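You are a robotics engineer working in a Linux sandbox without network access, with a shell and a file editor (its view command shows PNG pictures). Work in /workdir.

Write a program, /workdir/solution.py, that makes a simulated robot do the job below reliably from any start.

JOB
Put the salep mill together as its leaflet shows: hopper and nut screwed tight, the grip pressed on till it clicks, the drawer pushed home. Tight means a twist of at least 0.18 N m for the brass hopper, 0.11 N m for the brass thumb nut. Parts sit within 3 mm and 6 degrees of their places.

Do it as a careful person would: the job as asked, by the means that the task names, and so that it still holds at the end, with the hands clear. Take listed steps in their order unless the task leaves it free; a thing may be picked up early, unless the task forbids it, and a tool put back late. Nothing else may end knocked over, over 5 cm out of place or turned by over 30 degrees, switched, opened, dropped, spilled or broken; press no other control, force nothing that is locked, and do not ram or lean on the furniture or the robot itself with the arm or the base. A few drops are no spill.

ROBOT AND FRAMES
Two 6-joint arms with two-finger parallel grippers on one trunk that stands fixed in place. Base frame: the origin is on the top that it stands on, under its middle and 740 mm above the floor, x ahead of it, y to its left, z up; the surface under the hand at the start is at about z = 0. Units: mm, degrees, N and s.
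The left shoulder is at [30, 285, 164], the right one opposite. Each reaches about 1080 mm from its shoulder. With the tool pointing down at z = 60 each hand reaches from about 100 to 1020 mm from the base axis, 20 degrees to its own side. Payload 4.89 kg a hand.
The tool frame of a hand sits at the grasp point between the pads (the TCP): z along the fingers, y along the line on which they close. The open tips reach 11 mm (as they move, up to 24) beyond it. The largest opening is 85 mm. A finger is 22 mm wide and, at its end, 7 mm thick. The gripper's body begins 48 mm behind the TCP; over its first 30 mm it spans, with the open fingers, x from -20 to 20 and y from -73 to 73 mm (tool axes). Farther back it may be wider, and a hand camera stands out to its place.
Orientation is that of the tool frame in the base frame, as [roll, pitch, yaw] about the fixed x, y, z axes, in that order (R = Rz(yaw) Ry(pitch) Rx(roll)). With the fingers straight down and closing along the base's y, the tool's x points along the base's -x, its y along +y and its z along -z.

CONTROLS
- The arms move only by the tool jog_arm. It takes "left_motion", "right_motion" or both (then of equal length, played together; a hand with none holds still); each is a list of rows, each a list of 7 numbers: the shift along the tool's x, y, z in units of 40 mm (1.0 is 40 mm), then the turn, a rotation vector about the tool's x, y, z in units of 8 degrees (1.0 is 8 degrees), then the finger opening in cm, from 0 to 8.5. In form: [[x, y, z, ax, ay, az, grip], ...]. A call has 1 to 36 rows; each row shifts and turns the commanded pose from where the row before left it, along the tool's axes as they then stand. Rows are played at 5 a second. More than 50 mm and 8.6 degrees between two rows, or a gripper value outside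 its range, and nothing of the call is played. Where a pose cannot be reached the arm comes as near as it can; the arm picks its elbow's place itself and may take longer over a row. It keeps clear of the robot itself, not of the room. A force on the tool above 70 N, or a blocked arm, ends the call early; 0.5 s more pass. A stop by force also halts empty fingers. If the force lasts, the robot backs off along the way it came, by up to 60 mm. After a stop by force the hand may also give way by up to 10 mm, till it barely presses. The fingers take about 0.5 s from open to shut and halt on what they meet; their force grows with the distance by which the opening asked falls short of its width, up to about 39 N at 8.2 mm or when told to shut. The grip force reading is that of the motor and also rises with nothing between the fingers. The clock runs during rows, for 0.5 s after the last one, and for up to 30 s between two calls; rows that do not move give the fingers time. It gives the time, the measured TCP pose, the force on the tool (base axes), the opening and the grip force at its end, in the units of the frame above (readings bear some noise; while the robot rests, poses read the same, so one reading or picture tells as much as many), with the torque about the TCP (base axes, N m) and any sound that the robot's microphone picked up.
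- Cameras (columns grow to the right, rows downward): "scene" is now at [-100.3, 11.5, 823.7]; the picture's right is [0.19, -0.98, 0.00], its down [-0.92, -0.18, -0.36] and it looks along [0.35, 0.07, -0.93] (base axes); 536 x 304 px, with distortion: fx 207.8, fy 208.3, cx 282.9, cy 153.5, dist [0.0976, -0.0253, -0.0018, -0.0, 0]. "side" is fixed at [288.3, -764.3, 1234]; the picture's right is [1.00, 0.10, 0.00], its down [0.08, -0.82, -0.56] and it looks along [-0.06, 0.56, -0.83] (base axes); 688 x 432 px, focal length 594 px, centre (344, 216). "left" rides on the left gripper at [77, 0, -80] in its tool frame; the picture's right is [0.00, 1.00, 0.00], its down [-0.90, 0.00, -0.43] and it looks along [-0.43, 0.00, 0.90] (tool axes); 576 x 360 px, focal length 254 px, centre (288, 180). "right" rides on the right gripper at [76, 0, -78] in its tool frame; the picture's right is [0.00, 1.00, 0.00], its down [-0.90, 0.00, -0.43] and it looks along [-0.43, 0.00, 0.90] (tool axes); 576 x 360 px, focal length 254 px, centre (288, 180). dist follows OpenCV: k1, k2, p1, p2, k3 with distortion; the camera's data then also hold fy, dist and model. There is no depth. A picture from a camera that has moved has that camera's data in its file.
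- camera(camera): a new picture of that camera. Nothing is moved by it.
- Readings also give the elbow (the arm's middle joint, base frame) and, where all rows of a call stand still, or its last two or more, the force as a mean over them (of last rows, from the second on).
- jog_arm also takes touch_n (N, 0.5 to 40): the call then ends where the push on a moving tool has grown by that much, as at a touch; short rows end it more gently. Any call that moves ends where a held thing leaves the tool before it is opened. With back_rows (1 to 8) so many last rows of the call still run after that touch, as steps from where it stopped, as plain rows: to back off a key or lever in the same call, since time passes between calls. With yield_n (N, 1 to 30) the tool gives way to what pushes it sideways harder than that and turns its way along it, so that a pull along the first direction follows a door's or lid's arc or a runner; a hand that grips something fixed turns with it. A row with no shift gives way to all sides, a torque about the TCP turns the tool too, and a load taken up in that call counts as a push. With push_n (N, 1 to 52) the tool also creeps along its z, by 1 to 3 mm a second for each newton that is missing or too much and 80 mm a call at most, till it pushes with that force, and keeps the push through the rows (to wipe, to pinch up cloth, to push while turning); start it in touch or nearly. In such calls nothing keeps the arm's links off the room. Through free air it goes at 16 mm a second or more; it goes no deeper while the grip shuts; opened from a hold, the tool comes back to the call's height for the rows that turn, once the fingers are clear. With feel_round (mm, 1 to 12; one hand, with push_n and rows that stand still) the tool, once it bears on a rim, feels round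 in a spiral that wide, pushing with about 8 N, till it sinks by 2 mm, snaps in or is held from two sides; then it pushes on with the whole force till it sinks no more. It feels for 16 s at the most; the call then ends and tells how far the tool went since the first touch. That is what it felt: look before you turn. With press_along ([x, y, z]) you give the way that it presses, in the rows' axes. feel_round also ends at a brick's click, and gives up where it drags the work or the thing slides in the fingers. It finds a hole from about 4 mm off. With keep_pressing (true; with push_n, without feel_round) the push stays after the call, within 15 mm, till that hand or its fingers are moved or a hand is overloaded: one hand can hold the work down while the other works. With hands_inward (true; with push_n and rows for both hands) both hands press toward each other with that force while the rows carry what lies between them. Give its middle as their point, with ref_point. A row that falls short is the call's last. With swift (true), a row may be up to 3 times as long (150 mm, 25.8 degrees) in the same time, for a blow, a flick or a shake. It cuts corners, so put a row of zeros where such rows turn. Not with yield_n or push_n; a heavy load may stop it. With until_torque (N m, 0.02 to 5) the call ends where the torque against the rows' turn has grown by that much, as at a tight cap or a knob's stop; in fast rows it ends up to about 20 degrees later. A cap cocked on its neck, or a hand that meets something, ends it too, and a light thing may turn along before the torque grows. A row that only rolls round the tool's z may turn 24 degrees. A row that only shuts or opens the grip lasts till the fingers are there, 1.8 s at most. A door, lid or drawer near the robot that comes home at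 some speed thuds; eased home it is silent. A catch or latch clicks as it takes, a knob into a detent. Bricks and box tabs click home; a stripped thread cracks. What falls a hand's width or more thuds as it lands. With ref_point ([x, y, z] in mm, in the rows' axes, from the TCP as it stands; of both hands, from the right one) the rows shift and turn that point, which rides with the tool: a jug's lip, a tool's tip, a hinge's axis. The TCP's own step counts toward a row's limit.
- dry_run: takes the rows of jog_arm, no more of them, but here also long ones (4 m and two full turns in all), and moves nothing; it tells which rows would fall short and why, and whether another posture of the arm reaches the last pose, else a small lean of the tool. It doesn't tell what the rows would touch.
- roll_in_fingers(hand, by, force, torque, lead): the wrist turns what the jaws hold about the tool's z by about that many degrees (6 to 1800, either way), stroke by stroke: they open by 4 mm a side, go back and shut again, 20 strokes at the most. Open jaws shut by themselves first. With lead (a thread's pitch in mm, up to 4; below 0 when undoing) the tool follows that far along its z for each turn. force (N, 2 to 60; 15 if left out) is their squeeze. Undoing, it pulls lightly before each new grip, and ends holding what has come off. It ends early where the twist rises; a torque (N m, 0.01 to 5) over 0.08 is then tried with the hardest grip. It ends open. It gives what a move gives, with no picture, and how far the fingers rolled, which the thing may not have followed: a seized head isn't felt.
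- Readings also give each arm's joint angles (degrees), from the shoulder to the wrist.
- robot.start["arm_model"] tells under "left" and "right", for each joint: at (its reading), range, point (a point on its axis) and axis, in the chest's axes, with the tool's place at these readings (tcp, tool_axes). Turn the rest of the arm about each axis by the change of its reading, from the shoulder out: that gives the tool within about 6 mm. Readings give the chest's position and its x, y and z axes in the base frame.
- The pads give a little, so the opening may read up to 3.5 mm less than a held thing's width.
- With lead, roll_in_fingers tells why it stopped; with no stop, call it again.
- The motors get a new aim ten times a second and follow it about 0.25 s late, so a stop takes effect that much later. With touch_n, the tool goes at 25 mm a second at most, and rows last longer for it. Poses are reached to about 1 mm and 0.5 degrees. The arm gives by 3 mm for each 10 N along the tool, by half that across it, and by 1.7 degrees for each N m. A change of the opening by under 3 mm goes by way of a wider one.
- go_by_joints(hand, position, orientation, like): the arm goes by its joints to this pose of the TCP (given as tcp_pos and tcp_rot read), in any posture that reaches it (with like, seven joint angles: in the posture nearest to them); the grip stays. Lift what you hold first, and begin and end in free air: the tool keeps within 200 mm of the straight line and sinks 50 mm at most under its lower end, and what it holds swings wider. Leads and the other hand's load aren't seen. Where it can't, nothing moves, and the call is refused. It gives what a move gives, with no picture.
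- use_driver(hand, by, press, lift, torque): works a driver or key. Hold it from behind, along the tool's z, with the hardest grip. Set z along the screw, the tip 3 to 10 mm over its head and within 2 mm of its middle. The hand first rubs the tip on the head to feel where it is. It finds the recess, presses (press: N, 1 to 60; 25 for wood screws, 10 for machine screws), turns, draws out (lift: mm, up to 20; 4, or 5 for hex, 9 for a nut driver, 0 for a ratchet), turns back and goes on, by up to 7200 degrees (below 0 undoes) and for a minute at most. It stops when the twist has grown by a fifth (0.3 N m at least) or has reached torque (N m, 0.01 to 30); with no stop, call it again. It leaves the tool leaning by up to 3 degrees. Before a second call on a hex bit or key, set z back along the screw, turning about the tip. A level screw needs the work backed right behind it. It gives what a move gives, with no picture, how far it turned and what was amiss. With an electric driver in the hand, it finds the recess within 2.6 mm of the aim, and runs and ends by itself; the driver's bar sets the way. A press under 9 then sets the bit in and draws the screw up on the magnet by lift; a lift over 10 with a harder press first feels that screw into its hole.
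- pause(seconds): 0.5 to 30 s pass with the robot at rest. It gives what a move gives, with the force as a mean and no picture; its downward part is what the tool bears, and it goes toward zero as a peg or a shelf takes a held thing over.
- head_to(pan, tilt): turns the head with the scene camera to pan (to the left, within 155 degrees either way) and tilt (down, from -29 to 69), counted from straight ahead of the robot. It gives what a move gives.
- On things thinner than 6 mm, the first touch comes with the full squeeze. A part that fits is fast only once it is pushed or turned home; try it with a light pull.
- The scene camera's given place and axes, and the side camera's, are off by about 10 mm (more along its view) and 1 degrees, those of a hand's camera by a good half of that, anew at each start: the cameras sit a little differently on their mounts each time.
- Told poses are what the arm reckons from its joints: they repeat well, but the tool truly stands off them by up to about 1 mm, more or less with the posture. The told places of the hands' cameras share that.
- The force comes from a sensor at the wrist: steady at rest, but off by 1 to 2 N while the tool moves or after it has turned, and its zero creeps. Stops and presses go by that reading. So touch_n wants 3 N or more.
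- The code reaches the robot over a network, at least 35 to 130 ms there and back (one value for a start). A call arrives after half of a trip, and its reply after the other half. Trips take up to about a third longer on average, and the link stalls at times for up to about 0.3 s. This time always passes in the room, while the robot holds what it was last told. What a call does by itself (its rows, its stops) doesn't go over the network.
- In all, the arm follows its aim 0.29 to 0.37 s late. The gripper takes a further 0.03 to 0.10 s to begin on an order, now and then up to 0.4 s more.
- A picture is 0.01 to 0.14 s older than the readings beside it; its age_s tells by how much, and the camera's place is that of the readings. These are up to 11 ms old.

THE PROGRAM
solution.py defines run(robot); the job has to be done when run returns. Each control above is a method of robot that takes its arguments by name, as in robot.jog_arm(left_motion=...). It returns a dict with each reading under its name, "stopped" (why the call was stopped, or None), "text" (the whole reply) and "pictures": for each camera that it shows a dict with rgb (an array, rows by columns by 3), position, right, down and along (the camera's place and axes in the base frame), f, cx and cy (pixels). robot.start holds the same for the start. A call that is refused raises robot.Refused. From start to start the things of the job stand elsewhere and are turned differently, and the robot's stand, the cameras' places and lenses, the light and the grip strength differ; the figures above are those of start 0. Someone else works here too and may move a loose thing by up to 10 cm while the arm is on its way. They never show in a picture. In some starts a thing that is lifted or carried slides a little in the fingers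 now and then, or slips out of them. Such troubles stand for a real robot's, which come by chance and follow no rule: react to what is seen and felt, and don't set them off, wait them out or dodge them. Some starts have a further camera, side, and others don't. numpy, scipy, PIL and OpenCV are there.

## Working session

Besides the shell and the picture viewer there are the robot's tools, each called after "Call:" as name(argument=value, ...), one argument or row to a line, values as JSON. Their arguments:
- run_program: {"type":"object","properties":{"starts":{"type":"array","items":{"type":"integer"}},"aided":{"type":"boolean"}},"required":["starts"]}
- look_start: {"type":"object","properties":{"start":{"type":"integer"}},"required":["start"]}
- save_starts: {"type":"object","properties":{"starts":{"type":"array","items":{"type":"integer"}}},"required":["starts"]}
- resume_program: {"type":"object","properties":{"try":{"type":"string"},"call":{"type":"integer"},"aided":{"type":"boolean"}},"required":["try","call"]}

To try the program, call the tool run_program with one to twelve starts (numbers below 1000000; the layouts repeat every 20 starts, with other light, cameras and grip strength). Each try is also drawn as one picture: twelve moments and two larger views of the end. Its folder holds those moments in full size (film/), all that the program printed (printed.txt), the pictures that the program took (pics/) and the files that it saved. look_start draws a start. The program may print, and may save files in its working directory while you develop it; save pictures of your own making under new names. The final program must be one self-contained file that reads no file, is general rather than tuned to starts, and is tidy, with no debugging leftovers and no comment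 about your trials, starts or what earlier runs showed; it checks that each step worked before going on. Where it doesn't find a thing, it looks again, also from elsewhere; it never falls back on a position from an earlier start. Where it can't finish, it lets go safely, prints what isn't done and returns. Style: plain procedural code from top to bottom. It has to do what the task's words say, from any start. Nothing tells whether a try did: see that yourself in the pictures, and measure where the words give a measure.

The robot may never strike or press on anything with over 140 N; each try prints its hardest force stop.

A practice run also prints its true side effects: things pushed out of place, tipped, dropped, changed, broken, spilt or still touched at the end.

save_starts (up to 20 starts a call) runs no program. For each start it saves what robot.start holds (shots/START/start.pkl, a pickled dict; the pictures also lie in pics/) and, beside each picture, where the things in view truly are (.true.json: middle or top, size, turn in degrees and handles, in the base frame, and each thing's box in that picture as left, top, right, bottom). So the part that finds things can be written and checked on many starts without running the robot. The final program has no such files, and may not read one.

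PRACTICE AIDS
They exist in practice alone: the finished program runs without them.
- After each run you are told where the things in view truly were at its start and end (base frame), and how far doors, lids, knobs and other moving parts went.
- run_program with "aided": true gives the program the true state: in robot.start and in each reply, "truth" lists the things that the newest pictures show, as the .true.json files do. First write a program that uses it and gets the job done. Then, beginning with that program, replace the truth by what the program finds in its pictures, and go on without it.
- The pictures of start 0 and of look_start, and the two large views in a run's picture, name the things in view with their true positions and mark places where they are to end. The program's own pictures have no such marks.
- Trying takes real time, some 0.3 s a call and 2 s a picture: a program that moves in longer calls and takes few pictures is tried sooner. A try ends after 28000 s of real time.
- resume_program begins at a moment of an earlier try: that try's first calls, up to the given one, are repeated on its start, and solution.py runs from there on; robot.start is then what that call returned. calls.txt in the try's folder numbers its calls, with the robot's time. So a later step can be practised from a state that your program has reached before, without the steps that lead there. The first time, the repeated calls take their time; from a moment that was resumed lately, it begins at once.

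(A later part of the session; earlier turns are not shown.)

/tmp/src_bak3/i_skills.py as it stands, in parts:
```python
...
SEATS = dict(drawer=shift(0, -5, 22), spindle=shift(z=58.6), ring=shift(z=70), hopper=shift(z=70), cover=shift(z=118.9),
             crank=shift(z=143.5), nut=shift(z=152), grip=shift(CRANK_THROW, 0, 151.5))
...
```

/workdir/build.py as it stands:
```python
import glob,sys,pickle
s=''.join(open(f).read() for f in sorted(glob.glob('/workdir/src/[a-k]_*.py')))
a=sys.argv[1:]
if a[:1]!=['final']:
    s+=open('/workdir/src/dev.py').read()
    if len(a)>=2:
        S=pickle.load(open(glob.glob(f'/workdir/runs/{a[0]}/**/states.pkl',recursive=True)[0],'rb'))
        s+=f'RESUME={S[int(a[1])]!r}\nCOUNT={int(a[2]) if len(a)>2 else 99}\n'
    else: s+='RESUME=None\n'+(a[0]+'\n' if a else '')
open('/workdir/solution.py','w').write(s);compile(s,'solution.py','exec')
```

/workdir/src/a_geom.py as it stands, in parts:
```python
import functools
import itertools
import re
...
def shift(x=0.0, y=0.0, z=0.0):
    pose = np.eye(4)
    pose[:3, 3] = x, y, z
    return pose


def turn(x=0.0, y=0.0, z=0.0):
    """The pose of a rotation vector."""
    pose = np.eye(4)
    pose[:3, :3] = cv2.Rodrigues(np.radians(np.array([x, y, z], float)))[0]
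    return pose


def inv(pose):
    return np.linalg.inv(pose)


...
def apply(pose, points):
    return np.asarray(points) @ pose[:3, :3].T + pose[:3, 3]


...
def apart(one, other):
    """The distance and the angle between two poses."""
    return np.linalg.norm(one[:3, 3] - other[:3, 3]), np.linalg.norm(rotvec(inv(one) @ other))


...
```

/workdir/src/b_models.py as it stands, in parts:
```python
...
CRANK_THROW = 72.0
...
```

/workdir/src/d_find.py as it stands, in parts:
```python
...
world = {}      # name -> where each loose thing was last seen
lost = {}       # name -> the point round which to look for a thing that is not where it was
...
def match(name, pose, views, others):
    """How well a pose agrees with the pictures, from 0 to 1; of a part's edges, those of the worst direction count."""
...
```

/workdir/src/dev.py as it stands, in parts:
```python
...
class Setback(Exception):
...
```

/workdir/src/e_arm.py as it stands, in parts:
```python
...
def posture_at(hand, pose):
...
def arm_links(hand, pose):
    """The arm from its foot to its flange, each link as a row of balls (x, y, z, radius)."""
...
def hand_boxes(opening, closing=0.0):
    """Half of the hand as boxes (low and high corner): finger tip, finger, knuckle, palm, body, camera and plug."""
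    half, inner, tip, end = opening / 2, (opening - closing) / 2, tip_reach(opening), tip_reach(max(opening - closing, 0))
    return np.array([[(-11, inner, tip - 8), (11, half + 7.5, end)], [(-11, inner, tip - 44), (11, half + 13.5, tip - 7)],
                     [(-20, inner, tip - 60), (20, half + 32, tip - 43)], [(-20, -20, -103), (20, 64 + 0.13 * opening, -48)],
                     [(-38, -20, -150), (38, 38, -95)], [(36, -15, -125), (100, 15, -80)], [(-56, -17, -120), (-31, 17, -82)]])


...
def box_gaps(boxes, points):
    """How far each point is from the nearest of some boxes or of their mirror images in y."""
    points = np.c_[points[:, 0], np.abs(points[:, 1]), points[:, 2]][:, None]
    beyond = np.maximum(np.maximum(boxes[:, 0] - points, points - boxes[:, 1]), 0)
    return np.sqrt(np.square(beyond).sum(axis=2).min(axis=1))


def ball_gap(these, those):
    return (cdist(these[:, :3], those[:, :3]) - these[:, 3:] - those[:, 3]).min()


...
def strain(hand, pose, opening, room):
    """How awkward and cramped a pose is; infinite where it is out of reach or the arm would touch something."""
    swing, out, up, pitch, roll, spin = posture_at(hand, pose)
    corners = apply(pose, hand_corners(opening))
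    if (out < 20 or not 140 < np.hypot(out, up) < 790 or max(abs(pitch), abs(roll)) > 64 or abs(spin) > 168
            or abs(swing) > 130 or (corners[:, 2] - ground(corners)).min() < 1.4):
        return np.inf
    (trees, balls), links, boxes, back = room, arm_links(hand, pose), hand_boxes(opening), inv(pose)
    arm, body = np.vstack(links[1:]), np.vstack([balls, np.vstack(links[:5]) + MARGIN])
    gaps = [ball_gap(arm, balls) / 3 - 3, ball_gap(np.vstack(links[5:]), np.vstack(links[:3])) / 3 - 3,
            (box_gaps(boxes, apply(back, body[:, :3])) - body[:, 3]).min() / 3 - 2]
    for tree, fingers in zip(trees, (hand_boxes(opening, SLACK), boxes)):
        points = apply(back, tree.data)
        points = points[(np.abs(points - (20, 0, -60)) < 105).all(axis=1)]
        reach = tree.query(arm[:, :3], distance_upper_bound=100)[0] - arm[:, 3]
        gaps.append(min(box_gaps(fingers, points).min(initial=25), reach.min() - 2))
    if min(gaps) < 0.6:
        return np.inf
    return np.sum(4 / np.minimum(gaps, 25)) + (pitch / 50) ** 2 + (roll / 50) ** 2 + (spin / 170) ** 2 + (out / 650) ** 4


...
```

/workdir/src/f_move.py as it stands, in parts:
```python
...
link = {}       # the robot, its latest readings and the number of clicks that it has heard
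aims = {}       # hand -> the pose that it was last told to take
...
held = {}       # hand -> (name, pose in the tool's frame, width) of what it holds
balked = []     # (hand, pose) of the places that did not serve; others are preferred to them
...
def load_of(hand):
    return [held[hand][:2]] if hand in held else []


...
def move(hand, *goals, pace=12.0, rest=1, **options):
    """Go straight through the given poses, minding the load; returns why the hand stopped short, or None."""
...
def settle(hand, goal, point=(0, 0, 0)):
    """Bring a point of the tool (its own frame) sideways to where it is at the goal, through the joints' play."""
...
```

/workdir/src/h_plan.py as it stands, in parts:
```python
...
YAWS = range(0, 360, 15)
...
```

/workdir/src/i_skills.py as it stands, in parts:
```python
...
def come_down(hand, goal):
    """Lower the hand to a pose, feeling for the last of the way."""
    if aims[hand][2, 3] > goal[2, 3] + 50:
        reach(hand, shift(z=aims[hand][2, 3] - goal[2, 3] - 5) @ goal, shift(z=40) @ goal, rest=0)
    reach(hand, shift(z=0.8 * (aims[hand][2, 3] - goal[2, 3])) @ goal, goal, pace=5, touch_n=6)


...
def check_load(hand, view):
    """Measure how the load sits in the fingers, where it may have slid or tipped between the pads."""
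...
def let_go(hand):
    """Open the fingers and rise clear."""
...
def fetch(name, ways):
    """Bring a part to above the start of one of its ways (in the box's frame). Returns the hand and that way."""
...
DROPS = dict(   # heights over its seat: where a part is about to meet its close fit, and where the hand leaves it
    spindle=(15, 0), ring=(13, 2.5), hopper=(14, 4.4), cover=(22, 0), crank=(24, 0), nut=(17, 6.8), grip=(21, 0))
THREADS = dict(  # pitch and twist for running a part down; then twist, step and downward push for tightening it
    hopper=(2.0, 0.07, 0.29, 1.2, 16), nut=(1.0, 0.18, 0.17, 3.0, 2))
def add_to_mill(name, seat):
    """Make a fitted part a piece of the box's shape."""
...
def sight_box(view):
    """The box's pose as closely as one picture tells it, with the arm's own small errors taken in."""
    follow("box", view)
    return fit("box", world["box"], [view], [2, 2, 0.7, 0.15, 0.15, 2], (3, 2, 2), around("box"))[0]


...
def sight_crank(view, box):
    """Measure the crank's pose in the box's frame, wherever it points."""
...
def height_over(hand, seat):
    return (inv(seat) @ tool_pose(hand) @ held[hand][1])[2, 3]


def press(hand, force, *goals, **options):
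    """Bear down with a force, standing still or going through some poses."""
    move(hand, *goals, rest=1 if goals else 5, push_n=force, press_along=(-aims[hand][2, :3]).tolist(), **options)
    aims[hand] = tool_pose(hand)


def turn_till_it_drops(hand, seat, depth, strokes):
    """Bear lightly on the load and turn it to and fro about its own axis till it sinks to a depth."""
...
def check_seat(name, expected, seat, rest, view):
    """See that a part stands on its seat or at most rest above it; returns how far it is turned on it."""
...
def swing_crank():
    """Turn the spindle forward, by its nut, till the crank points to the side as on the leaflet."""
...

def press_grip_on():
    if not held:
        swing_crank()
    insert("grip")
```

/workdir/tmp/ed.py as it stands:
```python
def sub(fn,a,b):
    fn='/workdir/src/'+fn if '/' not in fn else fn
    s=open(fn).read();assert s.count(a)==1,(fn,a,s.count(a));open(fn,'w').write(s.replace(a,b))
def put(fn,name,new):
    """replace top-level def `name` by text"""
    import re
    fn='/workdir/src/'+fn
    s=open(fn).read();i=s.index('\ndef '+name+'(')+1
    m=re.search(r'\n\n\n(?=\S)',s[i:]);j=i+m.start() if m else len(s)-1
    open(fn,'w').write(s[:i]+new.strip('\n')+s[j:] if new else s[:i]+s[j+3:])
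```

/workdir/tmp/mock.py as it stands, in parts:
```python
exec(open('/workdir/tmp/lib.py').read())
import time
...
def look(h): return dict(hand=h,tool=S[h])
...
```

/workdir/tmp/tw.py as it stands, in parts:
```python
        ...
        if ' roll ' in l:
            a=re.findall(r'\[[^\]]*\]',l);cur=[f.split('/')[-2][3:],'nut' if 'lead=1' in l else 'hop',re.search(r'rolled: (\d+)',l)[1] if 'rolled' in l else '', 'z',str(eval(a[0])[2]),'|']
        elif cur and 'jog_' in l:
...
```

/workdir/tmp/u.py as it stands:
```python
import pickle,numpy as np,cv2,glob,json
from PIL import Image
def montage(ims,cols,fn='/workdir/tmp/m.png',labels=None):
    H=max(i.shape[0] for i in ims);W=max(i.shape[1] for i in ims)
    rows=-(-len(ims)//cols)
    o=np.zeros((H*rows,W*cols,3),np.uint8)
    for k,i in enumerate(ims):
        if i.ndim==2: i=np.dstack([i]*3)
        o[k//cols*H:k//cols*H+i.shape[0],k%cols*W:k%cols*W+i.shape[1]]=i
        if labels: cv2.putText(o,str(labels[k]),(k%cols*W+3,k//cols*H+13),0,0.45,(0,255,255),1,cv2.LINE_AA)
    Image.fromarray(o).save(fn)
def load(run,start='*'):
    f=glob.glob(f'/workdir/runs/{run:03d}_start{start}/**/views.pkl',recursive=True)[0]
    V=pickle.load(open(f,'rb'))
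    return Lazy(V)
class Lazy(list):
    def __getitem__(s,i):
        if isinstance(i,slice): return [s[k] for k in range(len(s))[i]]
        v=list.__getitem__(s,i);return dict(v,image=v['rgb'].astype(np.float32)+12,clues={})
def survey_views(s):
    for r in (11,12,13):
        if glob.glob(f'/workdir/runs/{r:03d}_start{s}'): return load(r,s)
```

```bash
cd /workdir && export OMP_NUM_THREADS=1 && cat tmp/lib.py && grep -h "would meet" runs/01[0-9]_*/log.txt | cut -c1-210
```

```text
import sys,os;sys.path.insert(0,'/workdir/tmp')
from u import *
for f in sorted(glob.glob('/workdir/src/[a-k]_*.py')): exec(compile(open(f).read(),f,'exec'))
NAMES={'box':'mill box','spindle':'burr spindle','ring':'ring burr','hopper':'brass hopper','cover':'hopper cover','nut':'brass thumb nut','grip':'wooden grip','crank':'mill crank','drawer':'powder drawer','leaflet':'mill leaflet','left board':'burr board','right board':'crank board'}
CENTRE={'box':(0,0,40),'spindle':(0,0,53),'ring':(0,0,10),'hopper':(0,0,27.5),'cover':(0,0,11),'nut':(0,0,10.25),'grip':(0,0,16.25),'crank':(35,0,12.5),'drawer':(0,-9,17),'leaflet':(0,0,133),'left board':(0,0,16),'right board':(0,0,16)}
def tp(truth,n):
    t=truth[NAMES[n]]
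    return shift(*t['centre'])@turn(0,0,t['yaw']+(90 if n=='leaflet' or 'board' in n else 0))@shift(*-np.array(CENTRE[n],float))
def brief(T): return f'{np.round(T[:3,3],1).tolist()} yaw {heading(T[:3,0]):.1f} tilt {tilt(T):.1f}'
def rectify(v,P,u0,u1,w0,w1,k=2,grid=20):
    U,W=np.meshgrid(np.arange(u0,u1,1/k),np.arange(w0,w1,1/k))
    im=np.ascontiguousarray(sample(v['rgb'],project(v,inv(camera_pose(v))@P,np.dstack([U,W,0*U])),cv2.INTER_CUBIC))
    if grid:
      for a in range(int(np.ceil(u0/grid))*grid,u1,grid):
        for b in range(int(np.ceil(w0/grid))*grid,w1,grid): cv2.drawMarker(im,(int((a-u0)*k),int((b-w0)*k)),(255,0,0) if a and b else (0,255,255),cv2.MARKER_CROSS,4)
    return im
1 dry_run {'left_motion': 11} None       ['left hand would fall short: row 5, 6, 7, 8, 9, 10, 11 (row 5: the arm would meet the other arm; short by 21.0 mm and 0.0 degrees; no clear posture reaches the last pos
# left hand would fall short: row 5, 6, 7, 8, 9, 10, 11 (row 5: the arm would meet the other arm; short by 21.0 mm and 0.0 degrees; no clear posture reaches the last pose from here; it does with the tool turned
2 dry_run {'left_motion': 11} None       ['left hand would fall short: row 5, 6, 7, 8, 9, 10, 11 (row 5: the arm would meet the other arm; short by 5.0 mm and 0.0 degrees; no clear posture reaches the last pose
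# left hand would fall short: row 5, 6, 7, 8, 9, 10, 11 (row 5: the arm would meet the other arm; short by 5.0 mm and 0.0 degrees; no clear posture reaches the last pose from here; it does with the tool turned 
3 dry_run {'left_motion': 11} None       ['left hand would fall short: row 8, 9, 10, 11 (row 8: the arm would meet the other arm; short by 8.0 mm and 0.0 degrees; no clear posture reaches the last pose from her
# left hand would fall short: row 8, 9, 10, 11 (row 8: the arm would meet the other arm; short by 8.0 mm and 0.0 degrees; no clear posture reaches the last pose from here; it does with the tool turned by [-13.0
40 jog_ right=7 111.0 [196.1, 239.0, 137.9] [176.7, 4.7, 27.0] [-1.3, -0.1, -1.6] [-0.14, -0.1, 0.11] 67.2 0.2 ['right hand out of reach, approached as far as the arm can: row 2 (row 2: the arm would meet the o
41 jog_ right=6 112.0 [196.2, 239.1, 136.8] [176.7, 4.7, 27.0] [-0.9, 0.2, -1.9] [-0.18, -0.05, 0.11] 67.2 0.1 ['right hand out of reach, approached as far as the arm can: row 1 (row 1: the arm would meet the o
48 jog_ left_=11 touch=6 129.1 [196.2, 239.6, 65.0] [-174.6, -5.0, -153.3] [-0.1, 0.6, -0.5] [-0.09, 0.01, 0.0] 67.2 0.0 ["left hand out of reach, approached as far as the arm can: row 7 (row 7: the arm would m
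49 jog_ left_=5 touch=6 130.1 [196.2, 239.6, 65.0] [-174.6, -5.0, -153.3] [0.1, 0.0, 0.0] [-0.01, 0.01, 0.0] 67.2 0.1 ["left hand out of reach, approached as far as the arm can: row 1 (row 1: the arm would meet
285 jog_ right=4 734.3 [184.0, -44.1, 170.4] [180.0, 54.7, -134.9] [0.2, 1.3, 0.4] [-0.13, 0.05, -0.11] 0.0 33.3 ["right hand out of reach, approached as far as the arm can: row 3 (row 3: the arm would meet the
639 jog_ right=4 1658.8 [264.8, -52.8, 173.0] [179.7, 54.9, -135.0] [0.4, 0.7, -1.1] [0.03, -0.04, -0.04] 0.0 32.4 ["right hand out of reach, approached as far as the arm can: row 3 (row 3: the arm would meet t
1354 jog_ right=10 touch=6 3940.8 [264.4, -586.8, 83.0] [173.2, 16.3, 149.1] [0.0, 0.0, 0.4] [0.04, 0.02, 0.01] 33.2 0.0 ["right hand out of reach, approached as far as the arm can: row 2 (row 2: the arm would 
1355 jog_ right=9 touch=6 3941.6 [264.4, -586.7, 83.0] [173.2, 16.3, 149.2] [0.1, -0.3, -0.2] [0.03, -0.01, 0.01] 33.2 0.0 ["right hand out of reach, approached as far as the arm can: row 1 (row 1: the arm woul
294 jog_ right=10 touch=6 848.3 [243.3, -280.4, 48.5] [-180.0, 0.3, -120.6] [0.1, 0.1, 0.2] [-0.03, 0.01, 0.0] 32.4 0.1 ["right hand out of reach, approached as far as the arm can: row 7 (row 7: the arm would m
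295 jog_ right=4 touch=6 849.2 [243.3, -280.4, 48.6] [-180.0, 0.3, -120.6] [0.1, -0.1, 0.0] [0.01, 0.01, 0.01] 32.4 0.1 ["right hand out of reach, approached as far as the arm can: row 1 (row 1: the arm would m
301 jog_ right=10 touch=6 864.1 [243.3, -280.8, 48.8] [-180.0, 0.2, 59.3] [0.1, 0.0, -0.1] [0.01, 0.01, 0.0] 32.4 0.2 ["right hand out of reach, approached as far as the arm can: row 7 (row 7: the arm would mee
302 jog_ right=4 touch=6 865.0 [243.3, -280.8, 48.9] [-180.0, 0.2, 59.3] [0.0, 0.1, 0.1] [-0.01, -0.01, 0.0] 32.4 0.1 ["right hand out of reach, approached as far as the arm can: row 1 (row 1: the arm would mee
257 jog_ right=9 touch=6 685.9 [268.9, -309.3, 41.7] [-179.9, -0.2, -135.2] [-0.8, 0.0, 0.5] [-0.01, -0.11, 0.0] 36.0 0.2 ["right hand out of reach, approached as far as the arm can: row 8 (row 8: the arm would
258 jog_ right=2 touch=6 686.7 [268.8, -309.3, 41.8] [-179.9, -0.2, -135.2] [0.3, 0.2, -0.1] [-0.03, 0.05, -0.01] 36.0 0.0 ["right hand out of reach, approached as far as the arm can: row 1 (row 1: the arm woul
270 jog_ right=9 touch=6 715.2 [268.3, -309.7, 43.3] [-179.8, 0.1, 79.6] [-0.2, -0.3, 0.2] [0.05, -0.03, 0.0] 36.0 0.0 ["right hand out of reach, approached as far as the arm can: row 8 (row 8: the arm would me
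288 jog_ right=2 touch=6 760.2 [268.0, -308.4, 41.4] [179.9, -0.2, -39.8] [0.0, -0.2, 0.1] [0.03, 0.0, 0.0] 36.0 0.1 ["right hand out of reach, approached as far as the arm can: row 1 (row 1: the arm would meet
302 jog_ right=9 touch=6 801.0 [268.9, -309.4, 42.3] [180.0, -0.1, 138.7] [-0.3, 0.0, -0.2] [-0.01, -0.06, -0.01] 36.0 0.1 ["right hand out of reach, approached as far as the arm can: row 8 (row 8: the arm woul
303 jog_ right=2 touch=6 801.9 [268.8, -309.3, 41.4] [180.0, -0.1, 138.7] [0.0, -0.2, 0.2] [0.02, 0.0, -0.01] 36.0 0.0 ["right hand out of reach, approached as far as the arm can: row 1 (row 1: the arm would me
```

```bash
cd /workdir && export OMP_NUM_THREADS=1 && grep -h "^257 " runs/019_start55/log.txt; grep -n "^30[4-9] \|^31[0-9] \|choose_grasp nut" runs/019_start55/log.txt | cut -c1-170; cat > tmp/selfgap.py <<'E'
exec(open('/workdir/tmp/lib.py').read())
def P(p,r):
    T=shift(*p);T[:3,:3]=Rotation.from_euler('xyz',r,degrees=True).as_matrix();return T
def rep(h,T):
    links=arm_links(h,T)
    return posture_at(h,T).round(), [[round(ball_gap(links[i],links[j])) for j in range(3)] for i in (4,5,6,7)], [round((box_gaps(hand_boxes(36), apply(inv(T), links[j][:, :3])) - links[j][:, 3]).min()) for j in range(5)]
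for h,p,r in [('right',[268.9,-309.3,41.7],[-179.9,-0.2,-135.2]),('right',[268.3,-309.7,43.3],[-179.8,0.1,79.6]),('right',[243.3,-280.4,48.5],[-180,0.3,-120.6]),('left',[196.2,239.6,65.0],[-174.6,-5.0,-153.3]),('right',[264.4,-586.8,83.0],[173.2,16.3,149.1])]:
    print(*rep(h,P(p,r)))
# all reached poses
import re
rows=[]
for f in glob.glob('/workdir/runs/01[4-9]_*/log.txt'):
    for l in open(f):
        m=re.match(r'\d+ jog_ (left|right)',l)
        if m and 'out of reach' not in l:
            a=re.findall(r'\[[^\]]*\]',l);T=P(eval(a[0]),eval(a[1]));ps=posture_at(m[1],T);rows.append((np.hypot(ps[1],ps[2]),m[1],T,f[14:26]))
rows.sort(key=lambda r:r[0])
last=None
for s,h,T,f in rows[:90]:
    if last is None or s-last>2: print(round(s),f,*rep(h,T));last=s
E
python tmp/selfgap.py
```

```text
257 jog_ right=9 touch=6 685.9 [268.9, -309.3, 41.7] [-179.9, -0.2, -135.2] [-0.8, 0.0, 0.5] [-0.01, -0.11, 0.0] 36.0 0.2 ["right hand out of reach, approached as far as the arm can: row 8 (row 8: the arm would meet the robot's body; "]
383:# choose_grasp nut right [0.0, 0.0, 28.2] y-135.0 t180.0 [ -6.  95. 116.   0.   0.  51.] (3s)
402:# choose_grasp nut right [0.0, 0.0, 28.2] y-90.0 t180.0 [ -6.  95. 116.   0.   0. -94.] 
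426:# choose_grasp nut right [0.0, 0.0, 28.2] y180.0 t180.0 [ -7.  91. 117.  -0.   1. 147.] 
446:# choose_grasp nut right [0.0, 0.0, 28.2] y105.0 t180.0 [ -6.  94. 118.  -0.  -1. -36.] 
457:304 jog_ right=9 804.4 [268.7, -308.8, 206.3] [180.0, 0.0, 138.7] [-0.3, -0.2, -0.4] [0.03, -0.03, -0.01] 36.0 0.1 
458:305 jog_ right=10 807.4 [418.0, -456.2, 405.6] [-145.2, 0.0, 174.8] [-0.9, 1.0, 1.4] [0.01, -0.13, -0.01] 36.0 0.0 
459:306 jog_ left_=17 811.5 [240.6, 4.7, 259.2] [180.0, -0.2, 120.1] [0.6, 2.5, -1.1] [-0.3, 0.03, 0.11] 60.9 0.0 
460:307 came camer=left 811.5       view 84
462:308 jog_ left_=17 816.5 [419.0, 456.4, 404.9] [145.1, 0.1, -175.0] [-0.5, 0.3, -0.7] [-0.01, -0.02, -0.02] 60.9 0.1 
463:309 jog_ right=9 819.0 [267.6, -308.7, 239.7] [-179.8, -0.2, 179.8] [-1.6, 0.5, -0.1] [-0.02, -0.27, -0.08] 59.8 0.1 
464:310 came camer=right 819.0       view 85
466:311 jog_ right=13 823.0 [268.7, -283.7, 202.7] [-179.8, 0.2, -89.8] [-5.1, 0.8, 1.1] [0.04, -0.85, -0.22] 59.8 0.1 
467:312 came camer=right 823.0       view 86
468:313 jog_ right=17 827.4 [244.9, -294.8, 205.2] [-179.9, 25.1, 150.1] [0.3, -0.3, 0.1] [0.05, 0.07, -0.04] 59.8 0.1 
469:314 came camer=right 827.4       view 87
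471:# choose_grasp nut left [-3.5, -2.0, 27.7] y-150.0 t168.0 [-61. 617. 105.  -5.  -9. -59.] 
472:315 jog_ right=11 834.5 [418.0, -456.4, 405.7] [-144.9, -0.1, 175.1] [-1.4, 1.6, 1.1] [-0.06, -0.18, 0.04] 59.8 0.0 
473:316 jog_ left_=30 841.3 [270.8, -306.0, 207.9] [-179.8, 9.8, 59.9] [0.7, 3.6, -0.4] [-0.42, -0.01, 0.18] 35.7 0.1 
474:317 came camer=left 841.3       view 88
476:318 jog_ left_=13 844.9 [269.5, -306.4, 72.3] [179.9, 11.9, 59.8] [0.9, 2.8, -0.9] [-0.32, 0.02, 0.17] 35.7 0.0 
477:319 came camer=left 844.9       view 89
498:# choose_grasp nut left [0.0, 0.0, 28.2] y180.0 t180.0 [-63. 598. 117.   0.   2. -42.] 
[ -6.  96. 120.   0.  -0.  51.] [[37, 45, 37], [38, 45, 40], [88, 45, 40], [125, 93, 100]] [67, 59, 78, 429, 88]
[ -7.  95. 122.   0.  -0. -94.] [[38, 46, 37], [39, 46, 42], [88, 46, 42], [125, 92, 99]] [102, 64, 72, 438, 101]
[  1.  86. 126.  -0.   0.  58.] [[37, 45, 37], [37, 45, 40], [87, 45, 40], [119, 85, 91]] [64, 56, 64, 427, 89]
[ -6.  60. 143.   1.  -7.  33.] [[39, 47, 37], [40, 47, 42], [89, 47, 42], [108, 62, 68]] [77, 12, 31, 395, 122]
[-91.  55. 146.  -2.  17.  61.] [[40, 48, 37], [40, 48, 43], [89, 48, 43], [122, 65, 74]] [66, 35, 51, 418, 123]
152 019_start55/ [ -6.  95. 119.  -0.  -0. 146.] [[36, 44, 37], [37, 44, 39], [87, 44, 39], [125, 92, 99]] [95, 77, 84, 429, 112]
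154 017_start7/l [ 18.  98. 119.  -1.   0. -52.] [[38, 46, 37], [39, 46, 41], [88, 46, 41], [129, 97, 104]] [72, 64, 83, 430, 89]
159 019_start56/ [ 66. 142.  72. -53. -17. -12.] [[43, 51, 37], [44, 51, 46], [92, 51, 46], [172, 144, 104]] [186, 171, 180, 367, 79]
164 017_start10/ [ 30. 147.  72. -16. -15. -42.] [[48, 56, 37], [49, 56, 50], [96, 56, 50], [175, 156, 148]] [156, 140, 148, 428, 91]
166 017_start5/l [ -88.  106.  127.    7.   16. -104.] [[50, 58, 37], [51, 58, 52], [97, 58, 52], [139, 91, 99]] [128, 56, 67, 432, 126]
169 016_start0/l [ 29.  64. 156.   3.  -2.  60.] [[53, 61, 37], [53, 61, 55], [100, 61, 55], [100, 64, 71]] [34, 25, 30, 412, 83]
171 016_start12/ [-59. 130. 111.   5.  15.  42.] [[55, 63, 37], [56, 64, 57], [102, 64, 57], [135, 118, 126]] [91, 74, 82, 427, 91]
174 017_start4/l [  58.  123.  124.    0.    0. -148.] [[58, 66, 37], [59, 66, 60], [104, 66, 60], [149, 120, 127]] [134, 104, 112, 431, 105]
176 017_start9/l [   2.   87.  153.    0.   -0. -123.] [[60, 68, 37], [61, 69, 62], [106, 69, 62], [125, 92, 99]] [102, 57, 65, 421, 112]
```

```bash
cd /workdir && export OMP_NUM_THREADS=1 OPENBLAS_NUM_THREADS=1 && cp -r src /tmp/src_bak4 && cat > tmp/e1.py <<'E'
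exec(open('/workdir/tmp/ed.py').read())
sub('e_arm.py','not 140 < np.hypot','not 160 < np.hypot')
put('i_skills.py','insert','''
def lower_into_seat(name):
    """Lower a part into its seat from above, feeling for the fit where it catches. Returns the hand, box and seat."""
    entry, rest = DROPS[name]
    sweep = (0, 70) if name == "crank" else (0,)
    hand, way = fetch(name, [[shift(z=rest) @ SEATS[name] @ turn(z=yaw + extra) for extra in sweep]
                             for yaw in ((0, 180) if name == "ring" else YAWS)])
    seat, above = shift(z=-rest) @ way[0], shift(z=entry)
    come_down(hand, above @ world["box"] @ seat @ inv(held[hand][1]))
    view, before = look(hand), world["box"]
    check_load(hand, view)
    box = sight_box(view)
    if apart(box, before)[0] > 4:
        raise Setback("the box has moved")
    if name == "grip":
        seat[:2, 3] = apply(sight_crank(dict(view, held=load_of(hand)), box), (CRANK_THROW, 0, 20))[:2]
        if apart(seat, way[0])[0] > 8:
            raise Setback("the crank has turned")
    goal, link["clicks"] = box @ seat @ inv(held[hand][1]), 0
    move(hand, above @ goal)
    settle(hand, above @ goal, held[hand][1][:3, 3])
    move(hand, shift(z=rest - 1.5) @ goal, pace=1.5, touch_n=5)
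    if height_over(hand, box @ seat) > rest + (11 if name == "crank" else 2):
        press(hand, 8, feel_round=3)
    turn_till_it_drops(hand, box @ seat, rest + 2, dict(crank=[14] * 5 + [-14] * 5, ring=[12, -12, -12]).get(name, []))
    if name != "ring":
        press(hand, 8)
    return hand, box, seat


def insert(name):
    """Put a part into its seat, let go of it and see that it stays there."""
    (hand, box, seat), rest = lower_into_seat(name), DROPS[name][1]
    if not -3.5 < height_over(hand, box @ seat) - rest < 2:
        balked.append((hand, aims[hand]))
        raise Setback(f"the {name} did not go home in its seat")
    let_go(hand)
    lost[name] = world[name][:3, 3]
    rest *= name in THREADS
    expected = inv(box) @ world[name]
    expected[2, 3] = seat[2, 3] + rest
    add_to_mill(name, shift(z=rest) @ seat @ turn(z=check_seat(name, expected, seat, rest, look(hand))))
''')
put('i_skills.py','press_grip_on','''
def press_grip_on():
    """Press the grip on till it clicks, and by it set the spindle upright in its play."""
    if not held:
        swing_crank()
    hand, box, seat = lower_into_seat("grip")
    if not link["clicks"] and height_over(hand, box @ seat) < 6:
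        press(hand, 15)
    if not link["clicks"]:
        balked.append((hand, aims[hand]))
        raise Setback("the grip did not click home")
    (_, in_hand, _), seat[:3, 3] = held.pop(hand), SEATS["grip"][:3, 3]
    add_to_mill("grip", seat)
    move(hand, box @ shift(-1.5, 0, 1) @ seat @ inv(in_hand), pace=1.5)
    let_go(hand)
''')
sub('a_geom.py','import functools\n','''"""Puts the salep mill together: drawer, spindle, ring burr, hopper, cover, crank, thumb nut and grip, in that order.

Things are found by laying their known outlines on the hand cameras' pictures. Each step is checked by sight, touch or
sound and begun afresh after a setback; the steps are listed at the end of the file.
"""
import functools
''')
E
python tmp/e1.py && cat tmp/mock.py | head -70 && python build.py && (timeout 560 python tmp/mock.py 0 1 2 3 4 5 6 7 8 9 > /tmp/m1.txt 2>&1 & timeout 560 python tmp/mock.py 10 11 12 13 14 15 16 17 18 19 > /tmp/m2.txt 2>&1; wait; cut -c1-150 /tmp/m1.txt /tmp/m2.txt)
```

```text
exec(open('/workdir/tmp/lib.py').read())
import time
S={}
class R:
    Refused=KeyboardInterrupt
    def rd(self,stopped=None):
        r=dict(stopped=stopped,text='heard: snap',time_s=0)
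        for h in HANDS: r.update({h+'_tcp_pos':S[h][:3,3],h+'_tcp_rot':Rotation.from_matrix(S[h][:3,:3]).as_euler('xyz',degrees=True),h+'_opening':S[h+'o'],h+'_wrist_torque':[0,0,0],h+'_ft_force':[0,0,0]})
        return r
    def jog_arm(self,**k):
        for h in HANDS:
            for r in k.get(h+'_motion',[]):
                assert np.linalg.norm(r[:3])<=1.25 and (np.linalg.norm(r[3:6])<=8.6/8 or (np.abs(r[:5]).max()<1e-9 and abs(r[5])<=3)) and 0<=r[6]<=8.5,r
                S[h]=S[h]@shift(*np.multiply(r[:3],40))@turn(*np.multiply(r[3:6],8));S['t']+=max(.2,('touch_n' in k)*np.linalg.norm(r[:3])*40/25)
                if r[6]>0: S[h+'o']=r[6]*10
                elif S[h+'j']>0: S[h+'o']=max(0,S[h+'o']-SLACK) if not any(r[:6]) else 0
                S[h+'j']=r[6]
                q=posture_at(h,S[h])
                if abs(q[5])>172: S['w'].add('spin')
                g=ball_gap(np.vstack(arm_links(h,S[h])+[np.c_[apply(S[h],hand_corners(30)),np.zeros(112)]]),np.vstack(arm_links(OTHER[h],S[OTHER[h]])+[np.c_[apply(S[OTHER[h]],hand_corners(30)),np.zeros(112)]]));S['g']=min(S['g'],g)
        S['t']+=.65;return self.rd('touch' if k.get('touch_n')==3 else None)
    def roll_in_fingers(self,hand,**k): S[hand+'o']+=13;S[hand+'j']=1;return self.rd('twist')
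def look(h): return dict(hand=h,tool=S[h])
def follow(*a,**k): seen.update({n:[] for n in PARTS});return 0
review=check_load=follow
def sight_box(v): return world['box']
def sight_part(n,e,v,b): return e,1-abs(e[1,3])/1000
def sight_drawer(v):
    S['d']=S.get('d',0)+1
    if S['d']%3==1: return 46
    add_to_mill('drawer',SEATS['drawer']);return 0
BAS=dict(drawer=[(66,0),(125,90),(181,180)],spindle=[(5,0),(181,96.5)],ring=[(58,0),(118,90),(181,180)],hopper=[(46,0),(134,90),(181,180)],cover=[(72,0),(160,148),(181,180)],crank=[(72,0),(120,90),(181,169)],nut=[(37,0),(115,90),(181,141)],grip=[(27,0),(160,90),(181,180)])
def search(n):
    if lost.pop(n,None) is None or n=='box': return
    P=world[n];t=tilt(P);g=[b for a,b in BAS[n] if t<a][0]
    world[n]=resting(n,nudged(P,np.r_[0,0,0,unit(np.cross(UP,P[:3,2]))*(g-t)],THINGS[n]['middle']))
def twist_tight(*a): return True
def sight_crank(v,b):
    a=mill['crank'];add_to_mill('crank',SEATS['crank']);return a
_c=choose_grasp
def choose_grasp(n,w):
    t=time.time();r=_c(n,w);print(n[:3],r and f'{r[0][0]}{180-tilt(r[1]):.0f}',*([f'({time.time()-t:.0f}s)']*(time.time()-t>3)),end=' ');return r
def init(s):
    d=pickle.load(open(f'/workdir/shots/{s}/start.pkl','rb'));r=R();r.start=d
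    world.clear();mill.clear();held.clear();THINGS['box']=THINGS['bare box'];world.update(pickle.load(open(f'/workdir/tmp/world{s}.pkl','rb')));world['leaflet'][2,3]=0;B=world['box']
    if s==3: world['spindle']=shift(197,367,10)
    if s==5: world['nut']=shift(535,-157,0)
    S.update(t=0,g=999,w=set())
    for h in HANDS: S[h]=shift(*d[h+'_tcp_pos'])@DOWN;S[h+'o']=85;S[h+'j']=8.5
    return r,B
for s in map(int,sys.argv[1:]) if 'mock' in sys.argv[0] else ():
    r,B=init(s)
    STEPS[0]=('',lambda:0);TRIES=2;t=time.time();print(s,end=': ')
    _p=print;print=lambda *a,**k:_p(*[str(x)[:60] for x in a],end=' ');run(r);print=_p;print(f"   sim {S['t']:.0f}s cpu {time.time()-t:.0f}s armgap {S['g']:.0f}",S['w'] or '',np.round(apart(B,world['box'])),flush=True)
0: dra l12 (5s) spi l0 (7s) rin l25 (15s) hop l0 (11s) cov r12 (12s) cra r0 nut r0 (3s) gri r0 (4s) The mill is put together.    sim 332s cpu 71s armg
1: box l0 dra l0 spi l0 rin l25 (4s) hop l0 cov l0 cra r0 nut r0 gri r0 The mill is put together.    sim 339s cpu 21s armgap 30  [49. 24.]
2: dra l0 spi l0 rin l25 (4s) hop l0 cov r0 cra r0 nut r0 gri l0 The mill is put together.    sim 347s cpu 18s armgap 38  [0. 0.]
3: dra l12 spi l25 rin l25 (8s) hop l0 cov r0 cra r0 nut r0 gri r0 The mill is put together.    sim 312s cpu 22s armgap 38  [0. 0.]
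4: hop l0 dra l38 spi l0 rin l25 (4s) hop l0 cov r0 (3s) cra r0 nut r25 gri r0 The mill is put together.    sim 355s cpu 24s armgap 40  [0. 0.]
5: hop l0 dra l0 spi l0 rin l25 (9s) hop l0 cov l0 cra r12 nut r0 gri r0 The mill is put together.    sim 343s cpu 28s armgap 37  [0. 0.]
6: dra l0 spi l0 rin r70 hop l0 cov r0 cra r0 nut r0 gri r0 The mill is put together.    sim 342s cpu 15s armgap -10  [0. 0.]
7: cov l0 dra l12 spi l0 rin l25 (6s) hop l0 cov l0 cra r0 nut l0 gri r0 The mill is put together.    sim 353s cpu 24s armgap 29  [0. 0.]
8: dra l25 spi l0 rin l25 (5s) hop l0 cov r0 cra r0 nut l0 gri r0 The mill is put together.    sim 330s cpu 18s armgap 37  [0. 0.]
9: dra l0 spi l0 rin l25 hop l0 cov r0 cra l0 nut l0 gri r0 The mill is put together.    sim 341s cpu 13s armgap 37  [0. 0.]
10: cra r0 dra l25 spi l0 (5s) rin l25 (14s) hop l0 (11s) cov r0 (11s) cra r0 nut r0 (4s) gri r0 (4s) The mill is put together.    sim 348s cpu 70s ar
11: dra l25 spi l0 rin l25 (6s) hop l12 cov r0 cra r0 nut r12 gri r0 The mill is put together.    sim 330s cpu 22s armgap 38  [0. 0.]
12: dra l0 spi None spi l90 spi l70 rin l25 (7s) hop l0 cov r0 cra r12 nut r0 gri r0 The mill is put together.    sim 359s cpu 28s armgap 37  [0. 0.]
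13: dra l12 spi l0 rin l25 (5s) hop l0 cov r0 cra r0 nut r12 gri r50 The mill is put together.    sim 345s cpu 20s armgap 37  [0. 0.]
14: dra l12 spi l0 rin l25 (6s) hop l0 cov r0 cra l0 nut r0 gri r0 The mill is put together.    sim 338s cpu 20s armgap 40  [0. 0.]
15: box l0 dra l0 spi l0 rin l25 (9s) hop l0 cov r0 cra r12 nut r12 gri l0 The mill is put together.    sim 366s cpu 27s armgap 37  [16.  0.]
16: dra l12 spi l0 rin l25 (4s) hop l0 cov r0 cra l0 nut r0 gri r38 The mill is put together.    sim 343s cpu 18s armgap 37  [0. 0.]
17: hop l0 dra l0 spi l0 rin l25 (3s) hop l0 cov r0 cra r0 nut r12 gri r0 The mill is put together.    sim 360s cpu 21s armgap 40  [0. 0.]
18: box l0 dra l12 spi l0 rin l25 (5s) hop l0 cov l0 cra l0 nut r0 gri r0 The mill is put together.    sim 330s cpu 17s armgap 28  [18. 16.]
19: dra l0 spi l0 rin l25 (4s) hop l0 cov r12 cra r0 nut r0 gri r0 The mill is put together.    sim 329s cpu 16s armgap 42  [0. 0.]
```

Call:
run_program(
  starts=[60,62,63,64,69,70,72,73],
  aided=true,
)

```text
start 60: the program ran to its end; ended at 1093 s after 379 calls; force stops 0; side effects: none; picture: runs/020_start60/film.png
truly, at the start (base frame, mm): mill box middle [289.0, -66.0, 40.0], turned -98.0 degrees; powder drawer middle [182.0, 231.0, 26.0], turned 117.0 degrees; burr spindle middle [172.0, 145.0, 53.0], turned -95.0 degrees; ring burr middle [346.0, 95.0, 20.0], turned -86.0 degrees; hopper cover middle [132.0, -241.0, 11.0], turned 105.0 degrees; mill crank middle [148.0, -26.0, 13.0], turned 29.0 degrees; brass hopper middle [296.0, 282.0, 33.0], turned 73.0 degrees; brass thumb nut middle [437.0, -54.0, 10.0], turned -148.0 degrees; wooden grip middle [394.0, -310.0, 26.0], turned -18.0 degrees; mill leaflet middle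 [575.0, -49.0, 133.0], turned -90.0 degrees; burr board middle [328.0, 158.0, 16.0], turned -90.0 degrees; crank board middle [296.0, -316.0, 16.0], turned -96.0 degrees
truly, at the end (base frame, mm): mill box middle [281.0, -66.0, 40.0], turned -100.0 degrees; powder drawer middle [267.0, -64.0, 39.0], turned -101.0 degrees; burr spindle middle [282.0, -67.0, 112.0], turned -168.0 degrees; ring burr middle [281.0, -66.0, 80.0], turned -100.0 degrees; hopper cover middle [282.0, -67.0, 130.0], turned 7.0 degrees; mill crank middle [276.0, -104.0, 155.0], turned -99.0 degrees; brass hopper middle [281.0, -66.0, 98.0], turned -86.0 degrees; brass thumb nut middle [282.0, -68.0, 163.0], turned 59.0 degrees; wooden grip middle [270.0, -140.0, 167.0], turned 2.0 degrees; crank board middle [296.0, -316.0, 16.0], turned -96.0 degrees
Setback: the nut does not sit in its seat.
The mill is put together.

start 62: the program ran to its end; ended at 940 s after 345 calls; force stops 0; side effects: none; picture: runs/020_start62/film.png
truly, at the start (base frame, mm): mill box middle [229.0, -7.0, 40.0], turned -32.0 degrees; powder drawer middle [339.0, 303.0, 27.0], turned 66.0 degrees; burr spindle middle [224.0, 248.0, 53.0], turned 66.0 degrees; ring burr middle [538.0, 270.0, 10.0], turned 103.0 degrees; hopper cover middle [417.0, -158.0, 21.0], turned 145.0 degrees; mill crank middle [386.0, -56.0, 13.0], turned -112.0 degrees; brass hopper middle [298.0, 188.0, 38.0], turned 47.0 degrees; brass thumb nut middle [222.0, -214.0, 10.0], turned -6.0 degrees; wooden grip middle [363.0, 64.0, 16.0], turned -174.0 degrees; mill leaflet middle [628.0, -20.0, 133.0], turned -91.0 degrees; crank board middle [370.0, -226.0, 16.0], turned -88.0 degrees; burr board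 middle [376.0, 210.0, 16.0], turned -91.0 degrees
truly, at the end (base frame, mm): mill box middle [229.0, -7.0, 40.0], turned -32.0 degrees; powder drawer middle [221.0, -18.0, 39.0], turned -32.0 degrees; burr spindle middle [229.0, -7.0, 112.0], turned 79.0 degrees; hopper cover middle [229.0, -7.0, 130.0], turned 173.0 degrees; mill crank middle [260.0, -26.0, 155.0], turned -32.0 degrees; brass hopper middle [229.0, -7.0, 98.0], turned -6.0 degrees; brass thumb nut middle [230.0, -7.0, 163.0], turned -102.0 degrees; wooden grip middle [291.0, -45.0, 168.0], turned 119.0 degrees
Setback: the spindle sits askew in the fingers.
Setback: the right hand met something on its way.
The mill is put together.

start 63: the program ran to its end; ended at 1071 s after 371 calls; force stops 0; side effects: none; picture: runs/020_start63/film.png
truly, at the start (base frame, mm): mill box middle [260.0, 28.0, 40.0], turned -176.0 degrees; powder drawer middle [167.0, 264.0, 27.0], turned 48.0 degrees; burr spindle middle [197.0, 367.0, 63.0], turned -36.0 degrees; ring burr middle [415.0, 94.0, 10.0], turned 34.0 degrees; hopper cover middle [394.0, -94.0, 21.0], turned -105.0 degrees; mill crank middle [235.0, -84.0, 23.0], turned 174.0 degrees; brass hopper middle [346.0, 428.0, 28.0], turned -109.0 degrees; brass thumb nut middle [315.0, -296.0, 10.0], turned -148.0 degrees; wooden grip middle [412.0, -8.0, 16.0], turned 119.0 degrees; mill leaflet middle [578.0, 50.0, 133.0], turned -92.0 degrees; crank board middle [328.0, -172.0, 16.0], turned -90.0 degrees; burr board middle [299.0, 301.0, 16.0], turned -100.0 degrees
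truly, at the end (base frame, mm): mill box middle [258.0, 29.0, 40.0], turned 175.0 degrees; powder drawer middle [259.0, 43.0, 39.0], turned 175.0 degrees; burr spindle middle [258.0, 29.0, 112.0], turned -74.0 degrees; ring burr middle [258.0, 28.0, 80.0], turned -6.0 degrees; hopper cover middle [258.0, 29.0, 130.0], turned -56.0 degrees; mill crank middle [222.0, 32.0, 155.0], turned 175.0 degrees; brass hopper middle [258.0, 29.0, 98.0], turned -176.0 degrees; brass thumb nut middle [257.0, 29.0, 163.0], turned 114.0 degrees; wooden grip middle [185.0, 35.0, 168.0], turned 104.0 degrees; burr board middle [299.0, 301.0, 16.0], turned -100.0 degrees
Setback: the nut slipped out of the fingers.
Setback: the nut slipped out of the fingers.
The mill is put together.

start 64: the program ran to its end; ended at 1005 s after 358 calls; force stops 0; side effects: none; picture: runs/020_start64/film.png
truly, at the start (base frame, mm): mill box middle [178.0, -4.0, 40.0], turned 110.0 degrees; powder drawer middle [192.0, 330.0, 28.0], turned 2.0 degrees; burr spindle middle [283.0, 147.0, 63.0], turned 1.0 degrees; ring burr middle [170.0, 202.0, 20.0], turned 25.0 degrees; hopper cover middle [123.0, -155.0, 16.0], turned 65.0 degrees; mill crank middle [245.0, -140.0, 23.0], turned -155.0 degrees; brass hopper middle [362.0, 21.0, 28.0], turned 170.0 degrees; brass thumb nut middle [119.0, -240.0, 10.0], turned -127.0 degrees; wooden grip middle [374.0, -164.0, 26.0], turned -88.0 degrees; mill leaflet middle [533.0, -45.0, 133.0], turned -91.0 degrees; crank board middle [278.0, -222.0, 16.0], turned -90.0 degrees; burr board middle [233.0, 234.0, 16.0], turned -85.0 degrees
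truly, at the end (base frame, mm): mill box middle [177.0, -3.0, 40.0], turned 109.0 degrees; powder drawer middle [191.0, 2.0, 39.0], turned 108.0 degrees; burr spindle middle [177.0, -3.0, 112.0], turned 158.0 degrees; ring burr middle [177.0, -4.0, 80.0], turned 108.0 degrees; hopper cover middle [177.0, -3.0, 130.0], turned 127.0 degrees; mill crank middle [167.0, 32.0, 155.0], turned 107.0 degrees; brass hopper middle [177.0, -3.0, 98.0], turned 98.0 degrees; brass thumb nut middle [177.0, -2.0, 163.0], turned -109.0 degrees; wooden grip middle [156.0, 67.0, 168.0], turned -23.0 degrees
The mill is put together.

start 69: the program ran to its end; ended at 890 s after 308 calls; force stops 0; side effects: none; picture: runs/020_start69/film.png
truly, at the start (base frame, mm): mill box middle [230.0, 10.0, 40.0], turned 9.0 degrees; powder drawer middle [363.0, 321.0, 25.0], turned -178.0 degrees; burr spindle middle [398.0, 215.0, 63.0], turned 68.0 degrees; ring burr middle [280.0, 335.0, 10.0], turned 175.0 degrees; hopper cover middle [376.0, -136.0, 21.0], turned -121.0 degrees; mill crank middle [270.0, -255.0, 23.0], turned 44.0 degrees; brass hopper middle [387.0, 4.0, 28.0], turned 62.0 degrees; brass thumb nut middle [477.0, 13.0, 10.0], turned -85.0 degrees; wooden grip middle [448.0, -306.0, 16.0], turned 116.0 degrees; mill leaflet middle [625.0, -19.0, 133.0], turned -89.0 degrees; burr board middle [378.0, 208.0, 16.0], turned -90.0 degrees; crank board middle [361.0, -195.0, 16.0], turned -89.0 degrees
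truly, at the end (base frame, mm): mill box middle [228.0, 15.0, 40.0], turned 7.0 degrees; powder drawer middle [230.0, 1.0, 39.0], turned 8.0 degrees; burr spindle middle [228.0, 15.0, 112.0], turned -63.0 degrees; ring burr middle [229.0, 15.0, 80.0], turned -174.0 degrees; hopper cover middle [228.0, 15.0, 130.0], turned -61.0 degrees; mill crank middle [263.0, 19.0, 155.0], turned 6.0 degrees; brass hopper middle [228.0, 15.0, 98.0], turned 0.0 degrees; brass thumb nut middle [228.0, 15.0, 163.0], turned 133.0 degrees; wooden grip middle [299.0, 23.0, 169.0], turned 167.0 degrees
The mill is put together.

start 70: the simulator could not run this start; take another

start 72: the program ran to its end; ended at 905 s after 326 calls; force stops 0; side effects: none; picture: runs/020_start72/film.png
truly, at the start (base frame, mm): mill box middle [291.0, 2.0, 40.0], turned -89.0 degrees; powder drawer middle [142.0, 83.0, 17.0], turned 24.0 degrees; burr spindle middle [109.0, 212.0, 10.0], turned -110.0 degrees; ring burr middle [317.0, 277.0, 20.0], turned 111.0 degrees; hopper cover middle [351.0, -227.0, 21.0], turned 0.0 degrees; mill crank middle [183.0, -268.0, 19.0], turned -113.0 degrees; brass hopper middle [303.0, 145.0, 38.0], turned 6.0 degrees; brass thumb nut middle [295.0, -181.0, 20.0], turned 165.0 degrees; wooden grip middle [429.0, -26.0, 16.0], turned 112.0 degrees; mill leaflet middle [582.0, 41.0, 133.0], turned -90.0 degrees; burr board middle [318.0, 205.0, 16.0], turned -91.0 degrees; crank board middle [328.0, -222.0, 16.0], turned -90.0 degrees
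truly, at the end (base frame, mm): mill box middle [290.0, 2.0, 40.0], turned -90.0 degrees; powder drawer middle [276.0, 1.0, 39.0], turned -90.0 degrees; burr spindle middle [290.0, 2.0, 112.0], turned 81.0 degrees; ring burr middle [290.0, 1.0, 80.0], turned 90.0 degrees; hopper cover middle [290.0, 2.0, 130.0], turned -15.0 degrees; mill crank middle [290.0, -34.0, 155.0], turned -90.0 degrees; brass hopper middle [290.0, 2.0, 98.0], turned -54.0 degrees; brass thumb nut middle [290.0, 2.0, 163.0], turned 179.0 degrees; wooden grip middle [290.0, -70.0, 169.0], turned 100.0 degrees
The mill is put together.

start 73: the program ran to its end; ended at 1563 s after 544 calls; force stops 0; side effects: none; picture: runs/020_start73/film.png
truly, at the start (base frame, mm): mill box middle [164.0, -10.0, 40.0], turned 84.0 degrees; powder drawer middle [107.0, 168.0, 22.0], turned -108.0 degrees; burr spindle middle [338.0, 213.0, 63.0], turned 158.0 degrees; ring burr middle [372.0, 280.0, 20.0], turned -143.0 degrees; hopper cover middle [360.0, -292.0, 21.0], turned 6.0 degrees; mill crank middle [232.0, -129.0, 23.0], turned 172.0 degrees; brass hopper middle [370.0, 59.0, 28.0], turned -11.0 degrees; brass thumb nut middle [220.0, -289.0, 20.0], turned -82.0 degrees; wooden grip middle [43.0, -213.0, 12.0], turned 90.0 degrees; mill leaflet middle [520.0, -7.0, 133.0], turned -90.0 degrees; burr board middle [278.0, 208.0, 16.0], turned -90.0 degrees; crank board middle [263.0, -218.0, 16.0], turned -84.0 degrees
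truly, at the end (base frame, mm): mill box middle [157.0, -15.0, 40.0], turned 82.0 degrees; powder drawer middle [171.0, -16.0, 39.0], turned 82.0 degrees; burr spindle middle [157.0, -15.0, 112.0], turned -48.0 degrees; ring burr middle [158.0, -15.0, 80.0], turned -98.0 degrees; hopper cover middle [157.0, -15.0, 130.0], turned 70.0 degrees; mill crank middle [162.0, 20.0, 155.0], turned 82.0 degrees; brass hopper middle [157.0, -15.0, 98.0], turned 10.0 degrees; brass thumb nut middle [157.0, -15.0, 163.0], turned 5.0 degrees; wooden grip middle [168.0, 56.0, 169.0], turned 52.0 degrees
Setback: the hopper does not sit in its seat.
Setback: the hopper does not sit in its seat.
Setback: the cover slipped out of the fingers.
Setback: the nut slipped out of the fingers.
Setback: the grip slipped out of the fingers.
The mill is put together.
```

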